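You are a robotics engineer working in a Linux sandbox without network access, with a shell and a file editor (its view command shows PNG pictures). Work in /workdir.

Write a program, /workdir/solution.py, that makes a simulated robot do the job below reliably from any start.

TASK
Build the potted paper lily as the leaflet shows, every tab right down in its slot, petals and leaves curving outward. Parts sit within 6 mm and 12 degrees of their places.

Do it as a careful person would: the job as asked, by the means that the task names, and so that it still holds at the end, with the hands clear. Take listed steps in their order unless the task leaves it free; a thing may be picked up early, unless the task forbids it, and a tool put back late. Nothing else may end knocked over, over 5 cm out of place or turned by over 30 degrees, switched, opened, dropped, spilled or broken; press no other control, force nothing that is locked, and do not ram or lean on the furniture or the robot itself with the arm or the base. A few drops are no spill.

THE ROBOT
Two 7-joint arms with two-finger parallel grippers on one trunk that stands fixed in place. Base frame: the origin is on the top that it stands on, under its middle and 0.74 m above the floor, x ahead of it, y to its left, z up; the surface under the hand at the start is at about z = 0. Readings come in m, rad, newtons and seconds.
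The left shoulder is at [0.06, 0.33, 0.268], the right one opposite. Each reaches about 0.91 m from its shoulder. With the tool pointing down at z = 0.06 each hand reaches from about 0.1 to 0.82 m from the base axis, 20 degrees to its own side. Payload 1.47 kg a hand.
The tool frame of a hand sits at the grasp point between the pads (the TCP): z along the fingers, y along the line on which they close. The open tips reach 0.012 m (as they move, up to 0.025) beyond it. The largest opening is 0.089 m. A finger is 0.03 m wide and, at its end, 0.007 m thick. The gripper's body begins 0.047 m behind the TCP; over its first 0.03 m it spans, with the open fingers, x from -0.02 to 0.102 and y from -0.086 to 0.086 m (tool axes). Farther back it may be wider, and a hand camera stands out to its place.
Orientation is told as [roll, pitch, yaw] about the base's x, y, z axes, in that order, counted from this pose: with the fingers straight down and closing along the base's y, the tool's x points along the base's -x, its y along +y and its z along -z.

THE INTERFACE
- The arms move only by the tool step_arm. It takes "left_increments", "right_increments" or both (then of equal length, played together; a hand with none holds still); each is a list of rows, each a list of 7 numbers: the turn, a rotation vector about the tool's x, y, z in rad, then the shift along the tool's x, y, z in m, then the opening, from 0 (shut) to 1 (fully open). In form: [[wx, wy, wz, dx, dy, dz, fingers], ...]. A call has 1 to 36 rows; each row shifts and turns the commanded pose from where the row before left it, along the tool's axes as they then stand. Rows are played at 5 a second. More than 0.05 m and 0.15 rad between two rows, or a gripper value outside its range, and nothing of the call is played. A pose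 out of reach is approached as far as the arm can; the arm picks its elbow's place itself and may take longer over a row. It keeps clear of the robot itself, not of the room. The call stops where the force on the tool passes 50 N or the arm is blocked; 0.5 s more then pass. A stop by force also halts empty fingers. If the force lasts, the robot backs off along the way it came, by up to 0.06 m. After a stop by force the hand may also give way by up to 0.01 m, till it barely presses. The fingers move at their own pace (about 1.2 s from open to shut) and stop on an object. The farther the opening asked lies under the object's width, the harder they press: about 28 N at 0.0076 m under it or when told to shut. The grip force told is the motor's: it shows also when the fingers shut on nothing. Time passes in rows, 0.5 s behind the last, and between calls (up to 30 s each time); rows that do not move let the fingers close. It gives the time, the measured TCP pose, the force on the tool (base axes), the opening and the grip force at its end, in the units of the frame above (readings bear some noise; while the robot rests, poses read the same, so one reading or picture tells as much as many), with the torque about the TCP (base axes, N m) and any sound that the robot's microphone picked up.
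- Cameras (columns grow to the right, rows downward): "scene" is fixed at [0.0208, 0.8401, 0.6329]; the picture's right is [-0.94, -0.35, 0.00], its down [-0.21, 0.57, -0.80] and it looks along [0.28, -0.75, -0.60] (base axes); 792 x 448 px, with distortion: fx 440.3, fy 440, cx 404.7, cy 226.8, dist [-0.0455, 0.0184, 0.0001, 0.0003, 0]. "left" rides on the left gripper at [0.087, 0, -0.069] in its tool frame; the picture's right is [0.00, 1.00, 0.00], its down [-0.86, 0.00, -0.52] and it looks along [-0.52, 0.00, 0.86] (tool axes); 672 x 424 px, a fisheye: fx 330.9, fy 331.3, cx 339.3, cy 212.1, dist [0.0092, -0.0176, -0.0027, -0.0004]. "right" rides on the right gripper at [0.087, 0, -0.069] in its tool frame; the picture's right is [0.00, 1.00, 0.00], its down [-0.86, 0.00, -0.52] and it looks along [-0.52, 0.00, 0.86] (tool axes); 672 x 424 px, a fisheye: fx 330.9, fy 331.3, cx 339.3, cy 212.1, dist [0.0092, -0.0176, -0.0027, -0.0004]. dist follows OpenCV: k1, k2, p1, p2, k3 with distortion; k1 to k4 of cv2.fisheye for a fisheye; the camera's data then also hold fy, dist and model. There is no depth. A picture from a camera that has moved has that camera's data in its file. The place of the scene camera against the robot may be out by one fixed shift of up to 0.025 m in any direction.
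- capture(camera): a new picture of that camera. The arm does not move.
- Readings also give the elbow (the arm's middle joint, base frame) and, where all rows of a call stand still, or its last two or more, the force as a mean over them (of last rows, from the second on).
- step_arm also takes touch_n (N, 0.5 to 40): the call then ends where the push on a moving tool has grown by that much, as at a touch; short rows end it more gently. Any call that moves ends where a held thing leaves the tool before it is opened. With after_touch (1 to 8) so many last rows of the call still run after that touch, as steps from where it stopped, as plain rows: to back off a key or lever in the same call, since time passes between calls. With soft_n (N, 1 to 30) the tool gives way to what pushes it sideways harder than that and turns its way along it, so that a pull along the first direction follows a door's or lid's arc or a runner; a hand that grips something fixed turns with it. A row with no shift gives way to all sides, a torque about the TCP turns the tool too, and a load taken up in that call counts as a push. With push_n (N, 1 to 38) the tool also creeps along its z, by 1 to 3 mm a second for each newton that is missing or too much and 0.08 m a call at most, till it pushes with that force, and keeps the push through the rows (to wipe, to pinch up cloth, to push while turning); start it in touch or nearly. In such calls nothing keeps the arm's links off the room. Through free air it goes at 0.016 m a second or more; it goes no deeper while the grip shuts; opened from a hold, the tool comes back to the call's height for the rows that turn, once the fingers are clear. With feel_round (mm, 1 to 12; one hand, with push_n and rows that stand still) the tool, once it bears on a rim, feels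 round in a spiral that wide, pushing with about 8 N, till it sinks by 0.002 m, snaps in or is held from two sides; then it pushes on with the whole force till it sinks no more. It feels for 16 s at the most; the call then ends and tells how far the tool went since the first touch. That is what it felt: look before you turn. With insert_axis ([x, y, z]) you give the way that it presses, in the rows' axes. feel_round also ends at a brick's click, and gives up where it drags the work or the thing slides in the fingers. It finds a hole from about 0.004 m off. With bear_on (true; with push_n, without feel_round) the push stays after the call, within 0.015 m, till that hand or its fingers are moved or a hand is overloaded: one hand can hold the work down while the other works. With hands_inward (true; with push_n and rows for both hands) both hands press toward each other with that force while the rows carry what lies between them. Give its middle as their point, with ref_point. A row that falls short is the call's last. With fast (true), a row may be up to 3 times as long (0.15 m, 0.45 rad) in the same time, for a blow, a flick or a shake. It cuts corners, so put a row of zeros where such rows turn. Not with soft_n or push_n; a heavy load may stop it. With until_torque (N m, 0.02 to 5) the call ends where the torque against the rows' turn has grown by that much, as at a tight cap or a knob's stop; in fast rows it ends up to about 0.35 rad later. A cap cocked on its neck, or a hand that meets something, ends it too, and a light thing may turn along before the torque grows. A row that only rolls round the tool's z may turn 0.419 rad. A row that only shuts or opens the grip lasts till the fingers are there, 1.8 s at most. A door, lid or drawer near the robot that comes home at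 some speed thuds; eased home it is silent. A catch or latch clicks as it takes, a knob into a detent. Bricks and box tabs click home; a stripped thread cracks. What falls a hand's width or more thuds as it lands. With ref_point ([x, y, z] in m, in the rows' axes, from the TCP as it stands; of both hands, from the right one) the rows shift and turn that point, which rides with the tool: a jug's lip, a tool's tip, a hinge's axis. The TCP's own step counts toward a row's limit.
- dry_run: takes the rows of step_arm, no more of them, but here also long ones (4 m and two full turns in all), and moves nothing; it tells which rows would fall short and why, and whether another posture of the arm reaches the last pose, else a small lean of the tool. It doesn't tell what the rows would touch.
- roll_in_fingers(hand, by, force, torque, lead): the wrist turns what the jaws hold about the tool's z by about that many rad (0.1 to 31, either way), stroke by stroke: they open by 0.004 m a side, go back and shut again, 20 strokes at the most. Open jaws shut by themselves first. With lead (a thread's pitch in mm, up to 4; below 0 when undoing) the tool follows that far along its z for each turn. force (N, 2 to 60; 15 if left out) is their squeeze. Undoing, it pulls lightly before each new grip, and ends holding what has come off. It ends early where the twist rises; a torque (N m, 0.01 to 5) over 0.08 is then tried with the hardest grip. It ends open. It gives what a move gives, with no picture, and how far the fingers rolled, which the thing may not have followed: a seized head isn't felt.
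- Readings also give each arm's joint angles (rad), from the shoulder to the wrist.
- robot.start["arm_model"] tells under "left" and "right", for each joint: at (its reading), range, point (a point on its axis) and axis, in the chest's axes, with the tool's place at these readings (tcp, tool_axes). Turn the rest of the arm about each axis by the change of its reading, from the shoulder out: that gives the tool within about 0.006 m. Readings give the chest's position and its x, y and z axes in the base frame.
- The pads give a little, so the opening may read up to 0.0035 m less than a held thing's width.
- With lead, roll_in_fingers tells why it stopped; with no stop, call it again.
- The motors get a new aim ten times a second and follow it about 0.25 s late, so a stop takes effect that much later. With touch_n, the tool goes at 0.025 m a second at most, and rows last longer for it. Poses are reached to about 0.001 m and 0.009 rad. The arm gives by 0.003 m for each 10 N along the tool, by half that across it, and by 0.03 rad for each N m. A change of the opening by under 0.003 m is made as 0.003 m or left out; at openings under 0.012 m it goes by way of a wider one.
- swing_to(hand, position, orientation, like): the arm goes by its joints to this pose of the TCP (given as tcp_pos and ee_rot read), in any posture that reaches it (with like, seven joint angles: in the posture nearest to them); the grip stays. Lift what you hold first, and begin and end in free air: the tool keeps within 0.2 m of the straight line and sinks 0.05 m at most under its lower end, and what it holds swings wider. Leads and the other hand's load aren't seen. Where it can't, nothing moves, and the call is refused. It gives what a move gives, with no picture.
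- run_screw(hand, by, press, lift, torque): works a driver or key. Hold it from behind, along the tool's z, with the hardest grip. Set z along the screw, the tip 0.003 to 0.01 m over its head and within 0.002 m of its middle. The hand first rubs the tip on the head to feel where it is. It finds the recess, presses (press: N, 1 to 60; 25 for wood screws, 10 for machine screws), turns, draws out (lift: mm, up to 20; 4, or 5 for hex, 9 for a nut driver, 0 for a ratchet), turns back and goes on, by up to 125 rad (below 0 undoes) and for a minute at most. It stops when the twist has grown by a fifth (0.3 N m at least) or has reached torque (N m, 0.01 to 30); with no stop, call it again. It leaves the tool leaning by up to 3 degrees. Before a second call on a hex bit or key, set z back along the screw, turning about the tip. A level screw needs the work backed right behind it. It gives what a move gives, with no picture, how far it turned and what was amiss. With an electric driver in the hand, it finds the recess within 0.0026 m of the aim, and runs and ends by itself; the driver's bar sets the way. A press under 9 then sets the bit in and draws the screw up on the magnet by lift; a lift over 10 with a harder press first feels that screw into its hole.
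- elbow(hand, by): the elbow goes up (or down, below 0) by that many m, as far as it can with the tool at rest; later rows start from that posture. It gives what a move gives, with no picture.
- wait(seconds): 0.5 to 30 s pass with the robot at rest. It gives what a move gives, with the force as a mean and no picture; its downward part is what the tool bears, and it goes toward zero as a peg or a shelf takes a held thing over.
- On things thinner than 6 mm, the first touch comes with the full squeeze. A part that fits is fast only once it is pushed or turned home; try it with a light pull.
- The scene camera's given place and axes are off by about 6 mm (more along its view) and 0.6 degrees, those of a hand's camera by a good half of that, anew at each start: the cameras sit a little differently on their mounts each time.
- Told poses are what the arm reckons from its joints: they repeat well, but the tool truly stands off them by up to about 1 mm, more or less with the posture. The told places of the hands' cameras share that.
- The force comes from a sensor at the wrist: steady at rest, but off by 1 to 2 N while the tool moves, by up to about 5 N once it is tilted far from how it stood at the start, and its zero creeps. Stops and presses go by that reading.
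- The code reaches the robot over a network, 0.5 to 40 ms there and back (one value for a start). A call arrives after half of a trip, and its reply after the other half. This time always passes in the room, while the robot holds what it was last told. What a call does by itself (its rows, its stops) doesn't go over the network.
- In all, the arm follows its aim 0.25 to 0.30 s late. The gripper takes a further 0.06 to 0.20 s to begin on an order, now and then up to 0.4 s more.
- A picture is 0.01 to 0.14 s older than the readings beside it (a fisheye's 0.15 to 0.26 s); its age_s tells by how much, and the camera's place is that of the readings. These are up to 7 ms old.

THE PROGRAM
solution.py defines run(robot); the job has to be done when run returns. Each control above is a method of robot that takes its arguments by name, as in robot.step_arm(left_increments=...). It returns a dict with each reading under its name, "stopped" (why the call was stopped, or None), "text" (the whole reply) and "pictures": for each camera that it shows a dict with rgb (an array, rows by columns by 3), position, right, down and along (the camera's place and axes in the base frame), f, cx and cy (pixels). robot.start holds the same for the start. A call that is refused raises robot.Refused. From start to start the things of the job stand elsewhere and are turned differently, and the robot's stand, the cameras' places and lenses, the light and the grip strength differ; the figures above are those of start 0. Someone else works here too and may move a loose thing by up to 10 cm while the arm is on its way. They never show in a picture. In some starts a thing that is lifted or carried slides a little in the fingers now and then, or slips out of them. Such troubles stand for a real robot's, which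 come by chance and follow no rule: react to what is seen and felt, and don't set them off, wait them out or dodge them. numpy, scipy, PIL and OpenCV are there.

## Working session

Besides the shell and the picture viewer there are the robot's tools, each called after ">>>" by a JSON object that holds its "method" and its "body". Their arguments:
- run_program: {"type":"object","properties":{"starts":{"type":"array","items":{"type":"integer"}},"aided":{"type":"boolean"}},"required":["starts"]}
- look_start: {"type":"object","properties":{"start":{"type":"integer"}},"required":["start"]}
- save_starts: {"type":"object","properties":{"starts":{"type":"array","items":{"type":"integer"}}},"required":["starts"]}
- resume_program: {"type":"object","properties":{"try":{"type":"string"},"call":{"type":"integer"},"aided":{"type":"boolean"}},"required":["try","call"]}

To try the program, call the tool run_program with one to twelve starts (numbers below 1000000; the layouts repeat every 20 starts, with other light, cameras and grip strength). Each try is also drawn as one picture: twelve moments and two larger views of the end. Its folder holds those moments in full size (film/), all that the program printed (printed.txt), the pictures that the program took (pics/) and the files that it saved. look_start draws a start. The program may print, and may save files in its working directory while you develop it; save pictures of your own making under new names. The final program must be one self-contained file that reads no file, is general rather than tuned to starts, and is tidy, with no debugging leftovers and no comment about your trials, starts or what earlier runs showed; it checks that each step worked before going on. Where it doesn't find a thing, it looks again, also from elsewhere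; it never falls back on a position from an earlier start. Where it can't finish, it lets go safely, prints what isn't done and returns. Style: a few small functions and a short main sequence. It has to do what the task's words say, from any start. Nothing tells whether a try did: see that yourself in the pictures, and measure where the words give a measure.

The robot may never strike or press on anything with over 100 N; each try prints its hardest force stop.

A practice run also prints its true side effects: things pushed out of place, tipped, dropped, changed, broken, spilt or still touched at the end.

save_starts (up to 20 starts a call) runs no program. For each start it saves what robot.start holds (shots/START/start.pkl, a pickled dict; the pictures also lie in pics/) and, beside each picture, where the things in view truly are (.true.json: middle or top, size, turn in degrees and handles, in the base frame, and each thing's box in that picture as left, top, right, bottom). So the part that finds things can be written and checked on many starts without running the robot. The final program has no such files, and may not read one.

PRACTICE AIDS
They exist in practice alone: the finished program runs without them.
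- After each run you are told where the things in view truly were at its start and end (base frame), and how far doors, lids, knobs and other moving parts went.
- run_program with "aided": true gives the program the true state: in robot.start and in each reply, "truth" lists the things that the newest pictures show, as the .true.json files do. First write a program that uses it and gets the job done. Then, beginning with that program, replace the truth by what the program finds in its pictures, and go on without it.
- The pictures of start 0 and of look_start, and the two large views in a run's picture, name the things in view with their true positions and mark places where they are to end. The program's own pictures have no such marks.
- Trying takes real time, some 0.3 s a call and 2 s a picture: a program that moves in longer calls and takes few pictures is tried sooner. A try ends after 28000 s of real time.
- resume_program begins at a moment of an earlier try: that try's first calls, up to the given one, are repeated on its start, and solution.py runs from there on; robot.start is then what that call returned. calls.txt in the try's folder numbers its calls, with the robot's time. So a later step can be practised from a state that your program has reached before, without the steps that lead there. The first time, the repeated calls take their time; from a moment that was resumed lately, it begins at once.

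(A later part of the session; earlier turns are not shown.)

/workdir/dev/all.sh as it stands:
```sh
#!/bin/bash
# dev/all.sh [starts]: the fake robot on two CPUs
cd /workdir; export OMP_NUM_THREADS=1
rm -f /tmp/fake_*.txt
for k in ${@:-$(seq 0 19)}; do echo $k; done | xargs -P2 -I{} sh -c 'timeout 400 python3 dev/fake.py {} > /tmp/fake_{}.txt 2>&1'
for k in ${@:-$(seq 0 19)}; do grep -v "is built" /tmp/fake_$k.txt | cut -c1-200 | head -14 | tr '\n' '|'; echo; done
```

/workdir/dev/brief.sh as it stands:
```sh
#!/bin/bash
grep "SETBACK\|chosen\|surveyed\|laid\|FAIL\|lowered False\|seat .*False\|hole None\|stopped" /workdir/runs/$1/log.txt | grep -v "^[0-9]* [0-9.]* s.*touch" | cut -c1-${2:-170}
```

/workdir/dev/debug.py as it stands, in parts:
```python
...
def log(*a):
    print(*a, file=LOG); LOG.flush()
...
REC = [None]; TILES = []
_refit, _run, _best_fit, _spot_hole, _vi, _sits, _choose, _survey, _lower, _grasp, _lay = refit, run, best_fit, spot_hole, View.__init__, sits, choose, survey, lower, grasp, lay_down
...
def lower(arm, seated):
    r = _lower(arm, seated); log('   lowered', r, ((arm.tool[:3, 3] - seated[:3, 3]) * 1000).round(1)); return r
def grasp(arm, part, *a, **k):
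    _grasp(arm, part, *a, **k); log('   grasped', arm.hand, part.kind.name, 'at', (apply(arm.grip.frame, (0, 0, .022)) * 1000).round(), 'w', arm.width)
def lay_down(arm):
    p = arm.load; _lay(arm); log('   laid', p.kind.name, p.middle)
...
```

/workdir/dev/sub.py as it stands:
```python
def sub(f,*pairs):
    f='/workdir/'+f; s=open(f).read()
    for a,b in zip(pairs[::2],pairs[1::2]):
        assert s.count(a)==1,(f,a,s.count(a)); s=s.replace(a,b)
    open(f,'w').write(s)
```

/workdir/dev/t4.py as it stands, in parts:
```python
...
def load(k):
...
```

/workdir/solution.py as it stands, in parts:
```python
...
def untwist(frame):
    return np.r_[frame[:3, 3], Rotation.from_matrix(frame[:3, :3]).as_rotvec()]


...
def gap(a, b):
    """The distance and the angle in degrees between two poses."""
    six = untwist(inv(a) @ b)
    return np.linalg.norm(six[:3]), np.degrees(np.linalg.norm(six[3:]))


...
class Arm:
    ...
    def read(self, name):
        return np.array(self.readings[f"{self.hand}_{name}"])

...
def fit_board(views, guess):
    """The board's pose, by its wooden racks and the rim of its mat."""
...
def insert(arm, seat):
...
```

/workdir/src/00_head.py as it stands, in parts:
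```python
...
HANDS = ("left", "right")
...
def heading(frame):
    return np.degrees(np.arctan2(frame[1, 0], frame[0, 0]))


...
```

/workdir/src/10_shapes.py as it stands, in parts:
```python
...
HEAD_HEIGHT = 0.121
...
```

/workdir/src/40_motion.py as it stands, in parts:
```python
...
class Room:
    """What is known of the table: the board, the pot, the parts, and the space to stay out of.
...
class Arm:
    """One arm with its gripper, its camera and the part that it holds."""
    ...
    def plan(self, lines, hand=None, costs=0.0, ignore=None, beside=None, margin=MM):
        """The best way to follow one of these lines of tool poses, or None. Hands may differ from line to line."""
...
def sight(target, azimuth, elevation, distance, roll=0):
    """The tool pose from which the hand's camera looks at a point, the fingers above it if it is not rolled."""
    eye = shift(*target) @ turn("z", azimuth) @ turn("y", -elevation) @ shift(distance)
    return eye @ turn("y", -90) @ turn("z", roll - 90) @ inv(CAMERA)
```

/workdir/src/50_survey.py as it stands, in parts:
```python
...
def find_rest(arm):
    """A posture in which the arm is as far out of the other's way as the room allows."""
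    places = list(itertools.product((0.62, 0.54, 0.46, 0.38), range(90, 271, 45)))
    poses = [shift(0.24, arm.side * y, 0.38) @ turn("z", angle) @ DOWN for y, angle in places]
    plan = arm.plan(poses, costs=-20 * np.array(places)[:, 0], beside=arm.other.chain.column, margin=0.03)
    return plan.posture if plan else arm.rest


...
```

```bash
cd /workdir/dev && cat > t37.py <<'E'
import warnings; warnings.simplefilter('ignore')
from lib import *
class Rb: pass
for k in range(20):
    d=glob.glob(f'/workdir/runs/01[01]_start{k}')[0]; pot,board,parts,rests,mounts=pickle.load(open(d+'/room.pkl','rb'))
    rb=Rb(); rb.start=pickle.load(open(d+'/rec.pkl','rb')); rd=dict(rb.start); room=Room(); room.pot,room.board,room.site=pot,board,board
    arms=l,rr=[Arm(rb,rd,room,h) for h in HANDS]; l.other,rr.other=rr,l
    for a in arms: a.rest=find_rest(a); rd[a.hand+'_joint angles']=a.rest
    head=pot[:3,3]+(0,0,HEAD_HEIGHT); out=[]
    for a in arms:
        for az,dist in ((0, 0.15), (90, 0.2), (180, 0.15), (270, 0.2)):
            p=a.plan([sight(head,z,e,dist,r) for z in np.add(az,(-25,0,25)) for e in (55,65) for r in (0,20,-20)],margin=.015)
            out.append('  -  ' if p is None else '%4.0f/%.0f'%(heading(p.line[0]),p.cost))
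    print(k,pot[:2,3],*out)
E
export OMP_NUM_THREADS=1; python t37.py
```

```text
0 [0.315 0.075]  -42/0   65/1 -155/0 -132/0   42/0  132/0  163/0  -48/1
1 [ 0.315 -0.125]  -42/0   48/1  172/0 -132/0  -42/0   65/0  155/0  -82/0
2 [ 0.265 -0.075]  -42/0   48/1  172/0 -132/0   42/0  132/0  172/0  -65/1
3 [0.314 0.175]  -42/0   82/0 -155/1 -115/0   42/0  132/0 -172/0  -48/1
4 [ 0.264 -0.075]  -42/0   48/1  172/0 -132/0   42/0  132/0  172/0  -82/1
5 [0.315 0.025]  -42/0   48/1  180/0 -132/0   42/0  132/0  155/0  -48/1
6 [0.315 0.075]  -42/0   65/1 -155/0 -132/0   42/0  132/0  163/0  -48/1
7 [ 0.315 -0.025]  -42/0   48/1  180/0 -132/0   42/0  132/0  180/0  -48/1
8 [0.315 0.025]  -42/0   48/1  180/0 -132/0   42/0  132/0  155/0  -48/1
9 [0.264 0.075]  -42/0   65/1 -172/0 -132/0   42/0  132/0 -172/0  -48/1
10 [0.315 0.025]  -42/0   48/1  180/0 -132/0   42/0  132/0  155/0  -48/1
11 [0.315 0.025]  -42/0   48/1  180/0 -132/0   42/0  132/0  155/0  -48/1
12 [0.315 0.175]   25/0   82/0 -155/0 -107/2   42/0  132/0 -172/0  -48/1
13 [0.314 0.075]   -0/0   82/0 -155/0  -65/0   42/0  132/0  163/0  -48/1
14 [ 0.316 -0.025]  -42/0   48/1  180/0 -132/0   42/0  132/0  180/0  -48/1
15 [ 0.265 -0.075]  -42/0   48/1  172/0 -132/0   42/0  132/0  172/0  -65/1
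16 [ 0.316 -0.025]  -42/0   48/1  180/0 -132/0   42/0  132/0  180/0  -48/1
17 [ 0.265 -0.075]  -42/0   48/1  172/0 -132/0   42/0  132/0  172/0  -82/1
18 [ 0.315 -0.225]  -42/1   48/1  172/0 -115/0  -42/0   82/0  172/1  -82/0
19 [ 0.315 -0.125]  -42/0   48/1  172/0 -132/0  -42/0   65/0  155/0  -82/0
```

```bash
cd /workdir && timeout 575 dev/all.sh 0 1 2 3 4 5 6 7 8 9
```

```text
(no output)
```

```bash
cd /workdir && timeout 575 dev/all.sh 10 11 12 13 14 15 16 17 18 19
```

```text
(no output)
```

```bash
cd /workdir && for k in $(seq 0 19); do [ -f /tmp/fake_$k.txt ] && (grep -v "is built" /tmp/fake_$k.txt | cut -c1-200 | head -14 | tr '\n' '|'; echo); done; ps aux | grep fake | head
```

```text
== start 10|   swings 86 travel 28.6 time 106|
== start 11|   swings 100 travel 35.1 time 198|
== start 12|Trying again: the right hand cannot set the petal at 120 degrees as it holds it|   laid [ 0.22 -0.21  0.04] [0.51 0.83 0.22]|   no route left [-0.83 -0.49 -0.28  2.99 -0.37  1.01 -0.09] [ 1.04  0.25  0.11  2.24 -2.7   1.02 -0.19] [ 27.71  26.77 125.04  79.3 ] [0.11 0.49 0.06] [ 0.39 -0.22  0.25]|Trying again: the left arm finds no free way|   no route left [-0.83 -0.49 -0.28  2.99 -0.37  1.01 -0.09] [ 0.9   0.14  0.26  2.19  0.19  1.04 -1.58] [27.71 26.77 53.15 61.78] [0.11 0.49 0.06] [ 0.19 -0.07  0.12]|Trying again: the left arm finds no free way|   laid [ 0.18 -0.02  0.03] [-0.31  0.94  0.13]|   swings 134 travel 40.7 time 267|
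== start 13|Trying again: the petal has to be laid where it can be taken better|   laid [ 0.39 -0.22  0.03] [0.22 0.96 0.14]|   swings 101 travel 35.5 time 136|
== start 14|Trying again: the petal has to be laid where it can be taken better|   laid [0.19 0.13 0.03] [ 0.2   0.97 -0.13]|   swings 114 travel 39.1 time 96|
== start 15|Trying again: the right hand cannot get at the petal|Trying again: the petal has to be laid where it can be taken better|   laid [0.45 0.01 0.04] [ 0.04 -0.93  0.38]|Trying again: the petal has to be laid where it can be taken better|   laid [0.44 0.07 0.05] [0.56 0.8  0.2 ]|   swings 126 travel 44.5 time 129|
== start 16|Trying again: the stamen bunch has to be laid where it can be taken better|   laid [0.15 0.07 0.03] [-0.83  0.52  0.19]|Trying again: the left hand cannot get at the petal|Trying again: the petal has to be laid where it can be taken better|   laid [0.2  0.13 0.03] [-0.1  -0.97  0.22]|Trying again: the petal has to be laid where it can be taken better|   laid [ 0.14 -0.13  0.03] [-0.07 -0.94  0.34]|   ABORT|   swings 124 travel 42.8 time 136|
== start 17|   swings 82 travel 26.8 time 60|


agent     6402  0.0  0.0   7696  3200 ?        S    03:06   0:00 timeout 400 python3 dev/fake.py 18
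agent     6405  0.0  0.0   7696  3196 ?        S    03:06   0:00 timeout 400 python3 dev/fake.py 19
agent     6584  0.0  0.0   4320  2696 ?        S    03:07   0:00 grep fake
```

```bash
cd /workdir && cat dev/build.sh; python - <<'E'
import sys; sys.path.insert(0,'/workdir/dev')
from sub import sub
sub('dev/debug.py','''    r = _lower(arm, seated); log''','''    r = _lower(arm, seated); log''',
'''def lay_down(arm):''','''_cal, _fb = calibrate, follow_board
def calibrate(arm, views, pot):
    r = _cal(arm, views, pot); t = [t['centre'] for t in REC[0].truth if 'pot' in t['name']]
    log('calibrated', arm.hand, (untwist(arm.mount)[:3] * 1000).round(1), 'pot err', t and ((r[:2, 3] - t[0][:2]) * 1000).round(1), len(views)); return r
def follow_board(room, views):
    b = room.board; log('   board', np.round(gap(fit_board(views, b), b), 4)); _fb(room, views)
    if room.board is not b: log('!! SETBACK board moved')
def lay_down(arm):''')
E
dev/build.sh dev/debug.py; python -c "import ast;ast.parse(open('solution.py').read())"; (dev/all.sh 0 1 2 3 4 5 6 7 8 9 18 19 > /tmp/all1.txt 2>&1 &)
```

```text
#!/bin/bash
# build.sh            -> clean solution.py
# build.sh a.py b.py  -> solution.py with dev files appended
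cd /workdir
python3 - "$@" <<'P'
import sys,glob
parts=[open(f).read().strip('\n') for f in sorted(glob.glob('src/*.py'))+sys.argv[1:]]
open('solution.py','w').write('\n\n\n'.join(parts)+'\n')
P
python3 -m py_compile solution.py && wc -l solution.py
1604 solution.py
```

>>> {"method": "run_program", "body": {"starts": [47,89,203,226,250,272,297,319], "aided": true}}

```text
start 47: the program ran to its end; ended at 1317 s after 884 calls; force stops 0; side effects: none; picture: runs/019_start47/film.png
truly, at the start (base frame, m): leaf spray middle [0.41, -0.216, 0.035], turned -90.0 degrees; stamen bunch middle [0.493, 0.069, 0.016], turned 10.0 degrees; lily petal middle [0.134, 0.152, 0.008], turned -79.0 degrees; lily petal middle [0.3, 0.205, 0.048], turned 0.0 degrees; lily petal middle [0.3, 0.275, 0.048], turned 0.0 degrees; lily petal middle [0.3, -0.185, 0.048], turned 0.0 degrees; lily petal middle [0.3, -0.255, 0.048], turned 0.0 degrees; lily petal middle [0.186, -0.359, 0.013], turned 4.0 degrees; lily pot middle [0.315, -0.025, 0.065], turned -90.0 degrees; lily project board middle [0.36, -0.025, 0.012], turned -90.0 degrees; lily leaflet middle [0.635, -0.025, 0.133], turned -90.0 degrees
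truly, at the end (base frame, m): leaf spray middle [0.316, -0.103, 0.076], turned -90.0 degrees; stamen bunch middle [0.316, -0.025, 0.157], turned -150.0 degrees; lily petal middle [0.315, -0.084, 0.145], turned -90.0 degrees; lily petal middle [0.366, -0.054, 0.145], turned -30.0 degrees; lily petal middle [0.265, 0.005, 0.145], turned 150.0 degrees; lily petal middle [0.265, -0.054, 0.145], turned -150.0 degrees; lily petal middle [0.366, 0.004, 0.145], turned 30.0 degrees; lily petal middle [0.315, 0.034, 0.145], turned 90.0 degrees
Trying again: the stamen bunch does not go in
Trying again: the petal has to be laid where it can be taken better
Trying again: the petal has to be laid where it can be taken better
The lily is built.
real 1581 calls 884

start 89: the program ran to its end; ended at 910 s after 580 calls; force stops 0; side effects: none; picture: runs/019_start89/film.png
truly, at the start (base frame, m): leaf spray middle [0.36, -0.116, 0.035], turned -90.0 degrees; stamen bunch middle [0.326, 0.295, 0.019], turned -170.0 degrees; lily petal middle [0.25, 0.235, 0.048], turned 0.0 degrees; lily petal middle [0.25, 0.305, 0.048], turned 0.0 degrees; lily petal middle [0.25, 0.375, 0.048], turned 0.0 degrees; lily petal middle [0.25, -0.085, 0.048], turned 0.0 degrees; lily petal middle [0.25, -0.155, 0.048], turned 0.0 degrees; lily petal middle [0.298, -0.327, 0.006], turned -116.0 degrees; lily pot middle [0.265, 0.075, 0.065], turned -90.0 degrees; lily project board middle [0.31, 0.075, 0.012], turned -90.0 degrees; lily leaflet middle [0.59, 0.123, 0.133], turned -89.0 degrees
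truly, at the end (base frame, m): leaf spray middle [0.265, -0.003, 0.076], turned -90.0 degrees; stamen bunch middle [0.265, 0.075, 0.157], turned 136.0 degrees; lily petal middle [0.265, 0.017, 0.145], turned -90.0 degrees; lily petal middle [0.215, 0.045, 0.145], turned -150.0 degrees; lily petal middle [0.214, 0.104, 0.145], turned 150.0 degrees; lily petal middle [0.316, 0.046, 0.145], turned -30.0 degrees; lily petal middle [0.316, 0.104, 0.145], turned 30.0 degrees; lily petal middle [0.265, 0.134, 0.145], turned 90.0 degrees
truly, parts that move: brown carton left wall turns from 90 (shut) to 0 (open) degrees: 2 at the start, 2 to 2 on the way, 2 at the end; brown carton left top flap turns from 90 (shut) to 0 (open) degrees: 0 at the start, 0 to 0 on the way, 0 at the end
Trying again: the petal has to be laid where it can be taken better
The lily is built.
real 1209 calls 580

start 203: the program ran to its end; ended at 1536 s after 713 calls; force stops 0; side effects: none; picture: runs/019_start203/film.png
truly, at the start (base frame, m): leaf spray middle [0.41, -0.016, 0.035], turned -90.0 degrees; stamen bunch middle [0.458, 0.181, 0.019], turned 100.0 degrees; lily petal middle [0.196, 0.257, 0.011], turned 86.0 degrees; lily petal middle [0.3, 0.405, 0.048], turned 0.0 degrees; lily petal middle [0.221, 0.56, 0.007], turned -70.0 degrees; lily petal middle [0.151, 0.007, 0.008], turned -41.0 degrees; lily petal middle [0.3, -0.055, 0.048], turned 0.0 degrees; lily petal middle [0.111, -0.169, 0.008], turned -12.0 degrees; lily pot middle [0.315, 0.175, 0.065], turned -90.0 degrees; lily project board middle [0.36, 0.175, 0.012], turned -90.0 degrees; lily leaflet middle [0.636, 0.161, 0.133], turned -87.0 degrees
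truly, at the end (base frame, m): leaf spray middle [0.315, 0.097, 0.076], turned -90.0 degrees; stamen bunch middle [0.315, 0.175, 0.157], turned 135.0 degrees; lily petal middle [0.357, -0.058, 0.015], turned -165.0 degrees; lily petal middle [0.266, 0.203, 0.147], turned 150.0 degrees; lily petal middle [0.218, 0.001, 0.044], turned -34.0 degrees; lily petal middle [0.315, 0.116, 0.145], turned -90.0 degrees; lily petal middle [0.366, 0.146, 0.145], turned -30.0 degrees; lily petal middle [0.366, 0.204, 0.145], turned 30.0 degrees; lily pot middle [0.315, 0.175, 0.065], turned -90.0 degrees; lily project board middle [0.36, 0.175, 0.012], turned -90.0 degrees; lily leaflet middle [0.636, 0.161, 0.133], turned -87.0 degrees
Trying again: the left arm finds no free way
Trying again: the left arm finds no free way
Trying again: the left arm finds no free way
Trying again: the right hand cannot set the petal at 120 degrees as it holds it
Trying again: the left arm finds no free way
Trying again: the left hand cannot get at the petal
Trying again: the petal has to be laid where it can be taken better
Trying again: the left arm finds no free way
Trying again: the left arm finds no free way
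Trying again: the left arm finds no free way
Trying again: the left arm finds no free way
Trying again: the left arm finds no free way
Trying again: the left arm finds no free way
Trying again: the left arm finds no free way
Trying again: the left arm finds no free way
Trying again: the left arm finds no free way
Trying again: the left arm finds no free way
Trying again: the left arm finds no free way
Trying again: the left arm finds no free way
Trying again: the left arm finds no free way
Trying again: the left arm finds no free way
Trying again: the left arm finds no free way
Giving up: the right arm stopped in row 6 (right hand): the force on the tool changed by as much as was asked (hand on the other arm); the commanded pose now lies on the row's line, as far along as the tool got
Trying again: the right arm is refused every way
Trying again: the left arm stopped in row 4 (left hand): the force on the tool changed by as much as was asked (hand on the other arm); the commanded pose now lies on the row's line, as far along as the tool got
Trying again: the left arm finds no free way
Trying again: the left arm finds no free way
Not done: petal at 180 degrees, petal at 300 degrees
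real 2750 calls 713

start 226: the program ran to its end; ended at 931 s after 599 calls; force stops 0; side effects: none; picture: runs/019_start226/film.png
truly, at the start (base frame, m): leaf spray middle [0.41, -0.116, 0.035], turned -90.0 degrees; stamen bunch middle [0.482, 0.126, 0.019], turned -127.0 degrees; lily petal middle [0.159, 0.126, 0.008], turned -21.0 degrees; lily petal middle [0.3, 0.305, 0.048], turned 0.0 degrees; lily petal middle [0.239, 0.451, 0.008], turned -103.0 degrees; lily petal middle [0.176, -0.066, 0.019], turned 37.0 degrees; lily petal middle [0.3, -0.155, 0.048], turned 0.0 degrees; lily petal middle [0.19, -0.209, 0.014], turned -93.0 degrees; lily pot middle [0.315, 0.075, 0.065], turned -90.0 degrees; lily project board middle [0.36, 0.075, 0.012], turned -90.0 degrees; lily leaflet middle [0.638, 0.009, 0.133], turned -89.0 degrees
truly, at the end (base frame, m): leaf spray middle [0.315, -0.003, 0.076], turned -90.0 degrees; stamen bunch middle [0.315, 0.075, 0.157], turned -134.0 degrees; lily petal middle [0.315, 0.017, 0.145], turned -90.0 degrees; lily petal middle [0.366, 0.046, 0.145], turned -30.0 degrees; lily petal middle [0.264, 0.105, 0.145], turned 150.0 degrees; lily petal middle [0.264, 0.046, 0.145], turned -150.0 degrees; lily petal middle [0.315, 0.134, 0.145], turned 90.0 degrees; lily petal middle [0.366, 0.104, 0.145], turned 30.0 degrees
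Trying again: the right hand cannot get at the petal
The lily is built.
real 1214 calls 599

start 250: the program ran to its end; ended at 1785 s after 1199 calls; force stops 0; side effects: none; picture: runs/019_start250/film.png
truly, at the start (base frame, m): leaf spray middle [0.41, -0.166, 0.035], turned -90.0 degrees; stamen bunch middle [0.494, -0.088, 0.019], turned -109.0 degrees; lily petal middle [0.3, 0.185, 0.048], turned 0.0 degrees; lily petal middle [0.3, 0.255, 0.048], turned 0.0 degrees; lily petal middle [0.239, 0.423, 0.014], turned -70.0 degrees; lily petal middle [0.3, -0.135, 0.048], turned 0.0 degrees; lily petal middle [0.3, -0.205, 0.048], turned 0.0 degrees; lily petal middle [0.3, -0.275, 0.048], turned 0.0 degrees; lily leaflet middle [0.644, 0.011, 0.133], turned -89.0 degrees; lily pot middle [0.315, 0.025, 0.065], turned -90.0 degrees; lily project board middle [0.36, 0.025, 0.012], turned -90.0 degrees
truly, at the end (base frame, m): leaf spray middle [0.316, -0.053, 0.076], turned -90.0 degrees; stamen bunch middle [0.316, 0.025, 0.157], turned -135.0 degrees; lily petal middle [0.316, -0.034, 0.145], turned -90.0 degrees; lily petal middle [0.366, -0.004, 0.145], turned -30.0 degrees; lily petal middle [0.316, 0.084, 0.145], turned 90.0 degrees; lily petal middle [0.264, -0.004, 0.145], turned -150.0 degrees; lily petal middle [0.366, 0.055, 0.145], turned 30.0 degrees; lily petal middle [0.265, 0.055, 0.145], turned 150.0 degrees
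Trying again: the stamen bunch does not go in
Trying again: the stamen bunch does not go in
Trying again: the petal has to be laid where it can be taken better
The lily is built.
real 1901 calls 1199

start 272: the program ran to its end; ended at 1193 s after 711 calls; force stops 0; side effects: pressed on wallx- with the arm or base; picture: runs/019_start272/film.png
truly, at the start (base frame, m): leaf spray middle [0.41, -0.016, 0.035], turned -90.0 degrees; stamen bunch middle [0.371, 0.312, 0.019], turned -36.0 degrees; lily petal middle [0.192, 0.239, 0.014], turned -71.0 degrees; lily petal middle [0.3, 0.405, 0.048], turned 0.0 degrees; lily petal middle [0.109, 0.456, 0.008], turned -78.0 degrees; lily petal middle [0.3, 0.015, 0.048], turned 0.0 degrees; lily petal middle [0.148, -0.017, 0.008], turned -52.0 degrees; lily petal middle [0.3, -0.125, 0.048], turned 0.0 degrees; lily leaflet middle [0.634, 0.192, 0.133], turned -88.0 degrees; lily pot middle [0.315, 0.175, 0.065], turned -90.0 degrees; lily project board middle [0.36, 0.175, 0.012], turned -90.0 degrees
truly, at the end (base frame, m): leaf spray middle [0.315, 0.097, 0.076], turned -90.0 degrees; stamen bunch middle [0.315, 0.175, 0.157], turned 16.0 degrees; lily petal middle [0.315, 0.234, 0.145], turned 90.0 degrees; lily petal middle [0.366, 0.205, 0.145], turned 30.0 degrees; lily petal middle [0.264, 0.146, 0.145], turned -150.0 degrees; lily petal middle [0.315, 0.116, 0.145], turned -90.0 degrees; lily petal middle [0.264, 0.204, 0.145], turned 150.0 degrees; lily petal middle [0.366, 0.145, 0.145], turned -30.0 degrees; lily leaflet middle [0.634, 0.192, 0.133], turned -88.0 degrees; lily pot middle [0.315, 0.175, 0.065], turned -90.0 degrees; lily project board middle [0.36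, 0.175, 0.012], turned -90.0 degrees
Trying again: the right hand cannot set the petal at 120 degrees as it holds it
Trying again: the right arm stopped (right hand): the arm was blocked; the commanded pose is now the measured one
Trying again: the right hand cannot set the petal at 120 degrees as it holds it
The lily is built.
real 1525 calls 711

start 297: the program ran to its end; ended at 764 s after 489 calls; force stops 0; side effects: none; picture: runs/019_start297/film.png
truly, at the start (base frame, m): leaf spray middle [0.36, -0.266, 0.035], turned -90.0 degrees; stamen bunch middle [0.433, -0.011, 0.018], turned 82.0 degrees; lily petal middle [0.25, 0.085, 0.048], turned 0.0 degrees; lily petal middle [0.25, 0.155, 0.048], turned 0.0 degrees; lily petal middle [0.278, 0.314, 0.008], turned -143.0 degrees; lily petal middle [0.25, -0.235, 0.048], turned 0.0 degrees; lily petal middle [0.25, -0.305, 0.048], turned 0.0 degrees; lily petal middle [0.25, -0.375, 0.048], turned 0.0 degrees; lily leaflet middle [0.592, -0.034, 0.133], turned -92.0 degrees; lily pot middle [0.265, -0.075, 0.065], turned -90.0 degrees; lily project board middle [0.31, -0.075, 0.012], turned -90.0 degrees
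truly, at the end (base frame, m): leaf spray middle [0.265, -0.153, 0.076], turned -90.0 degrees; stamen bunch middle [0.265, -0.075, 0.157], turned -135.0 degrees; lily petal middle [0.316, -0.045, 0.145], turned 30.0 degrees; lily petal middle [0.316, -0.104, 0.145], turned -30.0 degrees; lily petal middle [0.265, -0.016, 0.145], turned 90.0 degrees; lily petal middle [0.265, -0.133, 0.145], turned -90.0 degrees; lily petal middle [0.216, -0.102, 0.147], turned -150.0 degrees; lily petal middle [0.214, -0.045, 0.145], turned 150.0 degrees
The lily is built.
real 1023 calls 489

start 319: the program ran to its end; ended at 1140 s after 694 calls; force stops 0; side effects: none; picture: runs/019_start319/film.png
truly, at the start (base frame, m): leaf spray middle [0.41, -0.316, 0.035], turned -90.0 degrees; stamen bunch middle [0.409, -0.22, 0.025], turned -115.0 degrees; lily petal middle [0.156, -0.087, 0.008], turned -31.0 degrees; lily petal middle [0.3, 0.105, 0.048], turned 0.0 degrees; lily petal middle [0.238, 0.291, 0.01], turned -61.0 degrees; lily petal middle [0.3, -0.285, 0.048], turned 0.0 degrees; lily petal middle [0.3, -0.355, 0.048], turned 0.0 degrees; lily petal middle [0.3, -0.425, 0.048], turned 0.0 degrees; lily leaflet middle [0.63, -0.127, 0.133], turned -90.0 degrees; lily pot middle [0.315, -0.125, 0.065], turned -90.0 degrees; lily project board middle [0.36, -0.125, 0.012], turned -90.0 degrees
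truly, at the end (base frame, m): leaf spray middle [0.315, -0.203, 0.076], turned -90.0 degrees; stamen bunch middle [0.315, -0.124, 0.157], turned -75.0 degrees; lily petal middle [0.315, -0.183, 0.145], turned -90.0 degrees; lily petal middle [0.366, -0.096, 0.145], turned 30.0 degrees; lily petal middle [0.366, -0.154, 0.145], turned -30.0 degrees; lily petal middle [0.264, -0.154, 0.145], turned -150.0 degrees; lily petal middle [0.315, -0.066, 0.145], turned 90.0 degrees; lily petal middle [0.264, -0.096, 0.145], turned 150.0 degrees
Trying again: the right arm stopped (right hand): the held thing left the tool; the commanded pose is now the measured one
Trying again: the stamen bunch has to be laid where it can be taken better
Trying again: the petal has to be laid where it can be taken better
The lily is built.
real 1405 calls 694
```

```bash
cd /workdir && cat /tmp/all1.txt | cut -c1-600; grep -h "calibrated\| board" runs/019*/log.txt | cut -c1-100 | awk '/calibrated/{printf "%s | ", $0} / board/{printf "%s ", $0}' | fold -w 220; echo; grep -B7 -A4 "was blocked" runs/019_start272/log.txt | cut -c1-200 | head -24
```

```text
== start 0|   swings 115 travel 39.3 time 387|
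== start 1|   swings 75 travel 26.3 time 384|
== start 2|Trying again: the stamen bunch has to be laid where it can be taken better|   laid [0.4  0.21 0.02] [0.12 0.98 0.12]|   no route left [-0.64 -0.47 -0.27  2.03 -0.12  1.56 -2.46] [ 2.39 -0.16  0.67  2.88 -0.44  1.3   1.29] [200.   107.08  38.83  63.19] [0.24 0.62 0.38] [-0.02  0.21  0.08]|Trying again: the left arm finds no free way|   swings 103 travel 35.0 time 351|

== start 4|Trying again: the petal has to be laid where it can be taken better|   laid [0.42 0.04 0.03] [-0.05  1.    0.02]|   swings 113 travel 38.2 time 260|
== start 5|   swings 90 travel 33.2 time 55|
== start 6|   swings 104 travel 36.0 time 125|
== start 7|Trying again: the petal has to be laid where it can be taken better|   laid [ 0.13 -0.17  0.03] [ 0.64  0.75 -0.14]|   swings 104 travel 35.6 time 206|
== start 8|   swings 94 travel 31.0 time 154|
== start 9|   swings 83 travel 27.4 time 73|
== start 18|Trying again: the right hand cannot get at the petal|Trying again: the left hand cannot get at the petal|Trying again: the left hand cannot get at the petal|Trying again: the petal has to be laid where it can be taken better|   laid [0.34 0.05 0.03] [-0.35 -0.84  0.41]|   ABORT|   swings 110 travel 40.2 time 194|
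== start 19|Trying again: the left hand cannot get at the petal|Trying again: the petal has to be laid where it can be taken better|   laid [0.41 0.15 0.03] [-0.05 -1.    0.01]|   swings 105 travel 36.0 time 134|
calibrated left [-0.4 -1.2  4.5] pot err [-0.5  0.2] 6 | calibrated right [ 2.4 -2.3  3. ] pot err [-0.6 -0.1] 6 |    board [0.001 0.004]    board [0.001 0.097]    board [0.001 0.023]    board [0.   0.04]    board [0.001
 0.048]    board [0.001 0.067]    board [0.    0.073] calibrated left [ 1.9 -0.2  1.7] pot err [-0.5 -0.1] 6 | calibrated right [-0.3  1.   7.5] pot err [0.5 0.4] 6 |    board [0. 0.]    board [0.    0.059] calibrated le
ft [ 2.4 -2.9 -1.9] pot err [0.3 0.1] 6 | calibrated right [ 2.1 -1.7  1.5] pot err [0.2 1.1] 6 |    board [0.    0.068]    board [0.002 0.036]    board [0.002 0.018]    board [0.002 0.077] calibrated left [-1.5 -0.4  7.
2] pot err [-0.4  0.5] 6 | calibrated right [-2.6 -1.  -0.2] pot err [ 0.6 -0.5] 6 |    board [0. 0.]    board [0.001 0.002]    board [0.    0.073]    board [0.001 0.036] calibrated left [-1.1  3.9  3.1] pot err [-0.   0
.2] 6 | calibrated right [ 2.9 -1.7  4.8] pot err [-0.5  0.9] 6 |    board [0. 0.] calibrated left [ 2.2 -1.7  6.9] pot err [-0.   0.3] 6 | calibrated right [2.1 3.6 2.8] pot err [-0.5 -0.6] 6 |    board [0.    0.088]   
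 board [0.001 0.096]    board [0.002 0.044]    board [0.001 0.127] calibrated left [ 0.9 -1.5  1.5] pot err [0.4 0.2] 6 | calibrated right [1.5 0.  0. ] pot err [-0.4  0.7] 6 |    board [0. 0.]    board [0.001 0.035]    
board [0.001 0.032]    board [0.002 0.113] calibrated left [-0.3  0.8  7.5] pot err [0.1 0.2] 6 | calibrated right [ 1.6 -1.3  0.3] pot err [ 0.3 -1.1] 6 |    board [0. 0.]    board [0.    0.081] 
275 461.1 step_ l [105.5 491.5  52.9] q [-0.83 -0.42 -0.29  2.98 -0.38  0.96 -0.08] F [0.4, -0.5, -0.6] w 0.0055 26.4   
276 461.8 step_ l [105.  491.3  65.6] q [-0.83 -0.48 -0.28  2.97 -0.36  1.03 -0.09] F [0.4, -0.6, -0.5] w 0.0055 25.6   
277 468.1 swing l [343.  346.7 219.9] q [-0.12 -0.43 -0.11  2.47  0.2   1.36  1.26] F [0.2, -0.8, -0.2] w 0.0055 25.7 dq 0.004  
278 470.5 swing l [293.8  75.  331.4] q [ 0.3  -0.59  0.09  2.39  0.7   1.38  1.97] F [0.2, -0.6, -0.6] w 0.0055 25.7 dq 0.015  
279 471.8 swing l [222.2  21.5 277.1] q [ 0.49 -0.74  0.1   2.76  1.12  1.14  2.06] F [0.3, -0.8, -0.3] w 0.0055 25.9 dq 0.016  
280 472.7 step_ r [461.9  27.9 321. ] q [ 0.56  0.21  0.2   1.52 -0.04  1.42 -2.38] F [0.09, -0.13, -0.14] w 0.0464 0.0   
281 474.2 swing r [358.6 -47.1 326.2] q [ 0.58 -0.28 -0.02  2.1   0.39  1.31 -2.49] F [-0.2, -0.2, 0.3] w 0.0464 0.1 dq 0.006  
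282 476.7 swing r [277.  -78.4 307.7] q [ 0.53 -0.68 -0.16  2.59  0.78  1.24 -2.58] F [0.3, -0.2, 0.4] w 0.0464 0.0 dq 0.094 stopped (right hand): the arm was blocked; the commanded pose is now the me
!! SETBACK the right arm stopped (right hand): the arm was blocked; the commanded pose is now the measured one
283 478.1 swing r [365.5 -41.1 323.5] q [ 0.57 -0.23 -0.    2.05  0.38  1.33 -2.49] F [0.3, -0.2, 0.5] w 0.0464 0.1 dq 0.005  
284 479.6 swing r [462.1  28.1 320.9] q [ 0.64  0.21  0.1   1.51 -0.02  1.42 -2.4 ] F [-0.2, 0.2, 0.3] w 0.0464 0.1 dq 0.046  
285 482.8 swing l [185.5  26.1 193.6] q [ 0.72 -0.38  0.22  2.52  0.48  1.16  1.2 ] F [0.4, -0.5, 0.0] w 0.0055 25.8 dq 0.030  
286 484.4 swing l [198.5 -10.1 146.4] q [ 0.88 -0.01  0.41  2.28 -0.19  1.17  0.37] F [0.1, -0.2, -0.3] w 0.0055 25.9 dq 0.128  
```

```bash
cd /workdir && dev/brief.sh 019_start203 150 | head -60; grep -B6 "finds no free" runs/019_start203/log.txt | head -24 | cut -c1-170
```

```text
surveyed 8 st[457 188  19] le[410  -4  50] pe[209 246  19] pe[290 -56  65] pe[290 406  66] pe[  98 -183   15] pe[133   0  15] pe[201 565  14]
chosen leaf spray [ 0.41  -0.004  0.05 ] set right pick right final
chosen stamen bunch [0.457 0.188 0.019] set right pick right final
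chosen petal at 0 degrees [ 0.098 -0.183  0.015] set right pick left passing
!! SETBACK the left arm finds no free way
surveyed 8 pe[209 246  19] pe[290 -56  65] pe[290 406  66] pe[  98 -183   15] pe[133   0  15] pe[201 565  14]
chosen petal at 0 degrees [0.133 0.    0.015] set right pick left passing
chosen petal at 120 degrees [0.201 0.565 0.014] set right pick left passing
!! SETBACK the left arm finds no free way
!! SETBACK the left arm finds no free way
   laid petal [ 0.177 -0.045  0.029]
surveyed 8 pe[209 246  19] pe[290 -56  65] pe[290 406  66] pe[  98 -183   15] pe[170 -45  11]
chosen petal at 120 degrees [ 0.17  -0.045  0.011] set right pick left passing
!! SETBACK the right hand cannot set the petal at 120 degrees as it holds it
   laid petal [0.186 0.021 0.077]
surveyed 8 pe[209 246  19] pe[290 -56  65] pe[290 406  66] pe[  98 -183   15] pe[230   1  27]
chosen petal at 120 degrees [0.209 0.246 0.019] set right pick left passing
!! SETBACK the left arm finds no free way
surveyed 8 pe[209 246  19] pe[290 -56  65] pe[290 406  66] pe[  98 -183   15] pe[230   1  27]
chosen petal at 120 degrees [ 0.098 -0.183  0.015] set left pick right passing
chosen petal at 240 degrees [0.29  0.406 0.066] set left pick left final
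!! SETBACK the left arm went astray
chosen petal at 60 degrees [ 0.29  -0.056  0.065] set right pick right final
chosen petal at 180 degrees [0.23  0.001 0.027] set left pick left final
!! SETBACK the left hand cannot get at the petal
surveyed 8 pe[209 246  19] pe[230   1  27]
chosen petal at 180 degrees [0.209 0.246 0.019] set left pick left others
!! SETBACK the petal has to be laid where it can be taken better
   laid petal [ 0.143 -0.117  0.038]
!! SETBACK the left arm finds no free way
!! SETBACK the left arm finds no free way
!! SETBACK the left arm finds no free way
!! SETBACK the left arm finds no free way
!! SETBACK the left arm finds no free way
!! SETBACK the left arm finds no free way
!! SETBACK the left arm finds no free way
!! SETBACK the left arm finds no free way
!! SETBACK the left arm finds no free way
!! SETBACK the left arm finds no free way
!! SETBACK the left arm finds no free way
!! SETBACK the left arm finds no free way
!! SETBACK the left arm finds no free way
!! SETBACK the left arm finds no free way
!! SETBACK the left arm finds no free way
!! SETBACK the left arm finds no free way
!! SETBACK the left arm finds no free way
!! SETBACK the left arm finds no free way
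!! SETBACK the left arm finds no free way
!! SETBACK the left arm finds no free way
!! SETBACK the left arm finds no free way
!! SETBACK the left arm finds no free way
!! SETBACK the left arm finds no free way
!! SETBACK the left arm finds no free way
!! SETBACK the left arm finds no free way
!! SETBACK the left arm finds no free way
!! SETBACK the left arm finds no free way
!! SETBACK the left arm finds no free way
!! SETBACK the left arm finds no free way
!! SETBACK the left arm finds no free way
!! SETBACK the left arm finds no free way
   refit 8 check_seat stamen bunch [0.83 0.84] [0.83 0.86] [0.83 0.86] truth [-0.6 -0.1  0.8  0.2] moved [-0.2 -0.6  0.8] [0.  0.3 0.1] 
   seat stamen bunch [ 0.3 -0.1  1.3] [ -0.2   0.2 135.1] True
chosen petal at 0 degrees [ 0.098 -0.183  0.015] set right pick left passing
146 247.2 swing r [336.8  73.4 221.2] q [ 0.49  0.18  0.22  1.93  0.63  1.28 -1.92] F [0.0, 0.9, 0.9] w 0.0241 0.1 dq 0.088  
147 248.6 swing r [389.6  31.7 306.9] q [ 0.56  0.03  0.27  1.78 -0.    1.33 -2.31] F [-0.3, 0.4, 0.2] w 0.0241 0.1 dq 0.194  
148 250.7 step_ l [239.8 619.7 379.5] q [-0.65 -0.47 -0.27  2.03 -0.12  1.56  0.68] F [0.1, 0.18, -0.24] w 0.0175 0.1   
!! SETBACK the left arm finds no free way
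--
248 432.2 step_ l [244.1 612.1  60. ] q [-0.65  0.04 -0.29  2.51 -0.12  0.82 -0.44] F [0.0, 0.0, -0.5] w 0.0178 0.0   
249 435.3 step_ l [237.7 608.6  31. ] q [-0.65  0.11 -0.3   2.55 -0.1   0.72 -0.46] F [-0.2, 0.2, -0.6] w 0.0178 0.1   
250 436.5 step_ l [237.6 608.5  31. ] q [-0.65  0.11 -0.3   2.55 -0.1   0.72 -0.46] F [-0.09, 0.2, -0.43] w 0.0056 22.7   
   grasped left petal at [-0.  2. -2.] w 0.0056
251 439.0 step_ l [237.8 608.8  47.9] q [-0.65  0.06 -0.3   2.54 -0.12  0.78 -0.45] F [0.1, 0.0, -0.8] w 0.0056 23.2   
252 440.0 step_ l [237.6 608.4  59.9] q [-0.65  0.02 -0.3   2.54 -0.13  0.82 -0.44] F [0.1, -0.1, -0.3] w 0.0056 23.1   
!! SETBACK the left arm finds no free way
253 460.8 swing r [389.3  31.6 306.8] q [ 0.6   0.03  0.24  1.78 -0.01  1.33 -2.31] F [-0.3, 0.9, 0.1] w 0.0465 0.0 dq 0.162  
!! SETBACK the left arm finds no free way
--
343 capture right
   board [0.   0.04]
surveyed 8 pe[209 246  19] pe[290 -56  65] pe[290 406  66] pe[  98 -183   15] pe[230   1  27]
chosen petal at 120 degrees [0.209 0.246 0.019] set right pick left passing
344 679.4 swing r [389.2  31.6 306.4] q [ 0.58  0.03  0.26  1.78 -0.01  1.33 -2.31] F [-0.3, 0.8, 0.1] w 0.0465 0.0 dq 0.178  
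345 680.7 step_ l [240.1 620.6 380.1] q [-0.61 -0.47 -0.3   2.03 -0.13  1.57  0.7 ] F [-0.46, -0.5, -0.63] w 0.0259 0.1   
```

```bash
cd /workdir/dev && python t32.py stamen '019*' | sed 's/_start/s/' | cut -c1-150; grep "take_aim stamen\|hole\|grasped.*stamen" ../runs/019_start250/log.txt | head -30 | cut -c1-170
```

```text
019s203  OK   [-0.5  0.   0.5] Fz -0.0 -0.1 -0.0 0.6 0.1 0.0 0.0 0.1 0.0 0.3 0.1 -0.2 -0.0 0.6 2.5 4.6
019s226  OK   [ 0.7 -0.5 -0.7] Fz 0.0 0.0 0.1 -0.0 -0.1 0.1 -0.1 -0.1 -0.1 -0.0 0.0 0.1 -0.1 -0.1 -0.1 -0.1 2.6 6.8
019s250  MISS [-0.4  0.2 12. ] F [-0.  -0.   3.4] before [12.  -0.1 -0.   3.4]
019s250  MISS [ 0.1 -0.  11.3] F [-0.1 -0.2  4.1] before [11.3 -0.1 -0.2  4.1]
019s250  MISS [-0.3  0.2 11.7] F [-0.2  0.1  2.7] before [11.7 -0.2  0.1  2.7]
019s250  MISS [-0.4  0.  12.1] F [-0.1 -0.1  3.6] before [12.1 -0.1 -0.2  3.7]
019s250  MISS [ 0.1  0.6 11.1] F [1.2 0.6 3.5] before [11.2 -0.2  0.1  3.8]
   hole [-0.6 -0.1]
   hole [-0.9  0.5]
   grasped left stamen bunch at [-2.  1. 27.] w 0.0132
   refit 9 take_aim stamen bunch [0.64] [0.64] [0.64] truth [-1.4 -2.5 -2.4  0.4] moved [-3.1  1.4 -2.5] [-0.5  0.2  0.2] 
   hole [-0.2 -0.2]
   refit 10 take_aim stamen bunch [0.63] [0.57] [0.65] truth [-1.7 -2.1 -2.1 -0.1] moved [ 0.5  0.2 -0.4] [ 0.3 -0.6  0.1] 
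   hole [-0.3 -0.3]
   refit 11 take_aim stamen bunch [0.64] [0.64] [0.63] truth [-1.5 -2.8 -2.8  0.4] moved [-0.3 -1.   0.2] [-0.5  0.1  0.1] 
   hole [-0.5 -0.4]
   refit 12 take_aim stamen bunch [0.62] [0.59] [0.62] truth [-1.6 -2.7 -2.3  0.4] moved [-0.2  0.2  0.3] [-0.2  0.3  0.4] 
   hole [-0.7 -0.1]
   refit 13 take_aim stamen bunch [0.6] [0.32] [0.59] truth [-1.4 -2.7 -2.  -0.6] moved [-0.3  0.  -0.7] [-0.2 -0.3  0.3] 
   hole [-0.6 -0.3]
   refit 14 take_aim stamen bunch [0.58] [0.59] [0.58] truth [-1.2 -2.6 -2.5 -0.8] moved [ 0.6 -0.3  0.1] [-0.1  0.   0.2] 
   hole [-0.1 -0.3]
   refit 15 take_aim stamen bunch [0.6] [0.2] [0.59] truth [-1.5 -2.8 -2.8 -0.4] moved [-0.3  0.3  0.1] [ 0.4 -0.2  0.4] 
   hole [-0.5 -0.4]
   refit 16 take_aim stamen bunch [0.63] [0.62] [0.61] truth [-2.1 -1.8 -2.8  0.1] moved [ 0.3 -0.  -0.1] [-0.1 -0.2  0. ] 
   hole [-0.4 -0.4]
   refit 17 take_aim stamen bunch [0.61] [0.59] [0.61] truth [-1.1 -2.6 -2.6  0.4] moved [ 0.4 -0.7  0.1] [-0.3 -0.4  0.3] 
   hole [-0.4 -0.4]
   refit 18 take_aim stamen bunch [0.62] [0.6] [0.64] truth [-2.3 -2.9 -2.2 -0.1] moved [-0.4  1.3 -0. ] [0.6 0.4 0.4] 
   hole [-0.4 -0.3]
   refit 19 take_aim stamen bunch [0.63] [0.64] [0.64] truth [-2.2 -3.1 -2.   0.3] moved [-0.5 -0.1  0. ] [-0.1 -0.   0.1] 
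   hole [-0.7 -0.2]
   refit 20 take_aim stamen bunch [0.62] [0.64] [0.63] truth [-2.7 -2.5 -2.4 -0.5] moved [-0.3  0.3 -0.2] [0.4 0.3 0. ] 
   hole [-0.2 -0.4]
   grasped left stamen bunch at [ 0.  1. 28.] w 0.0132
   refit 23 take_aim stamen bunch [0.72] [0.35] [0.35] truth [-4.7 -5.8 -2.7  2.9] moved [ 0.7 -8.1 -2.6] [-2.9 -0.7  4.4] 
   refit 24 take_aim stamen bunch [0.76] [0.33] [0.28] truth [-3.1 -5.4 -2.7 -2. ] moved [-0.1  1.3  0.4] [ 0.8  0.1 -0.2] Traceback (most recent call last):
  File "/workdir/dev/t32.py", line 22, in <module>
    for d,seat,ok,r in profiles(sys.argv[2:]):
                       ~~~~~~~~^^^^^^^^^^^^^^
  File "/workdir/dev/t32.py", line 17, in profiles
    rows[:,:3]+=end-rows[-1,:3]; k=np.flatnonzero(abs(rows[:,2]-17)<.9)[-1]; rows=rows[k:]; rows[:,3:]-=rows[0,3:]
                                   ~~~~~~~~~~~~~~~~~~~~~~~~~~~~~~~~~~~~^^^^
IndexError: index -1 is out of bounds for axis 0 with size 0
```

```bash
cd /workdir; ls; wc -l src/*
```

```text
__pycache__
dev
pics
runs
shots
solution.py
src
start0
view
   88 src/00_head.py
  178 src/10_shapes.py
  248 src/20_vision.py
  109 src/30_arm.py
  318 src/40_motion.py
  226 src/50_survey.py
  328 src/60_task.py
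 1495 total
```

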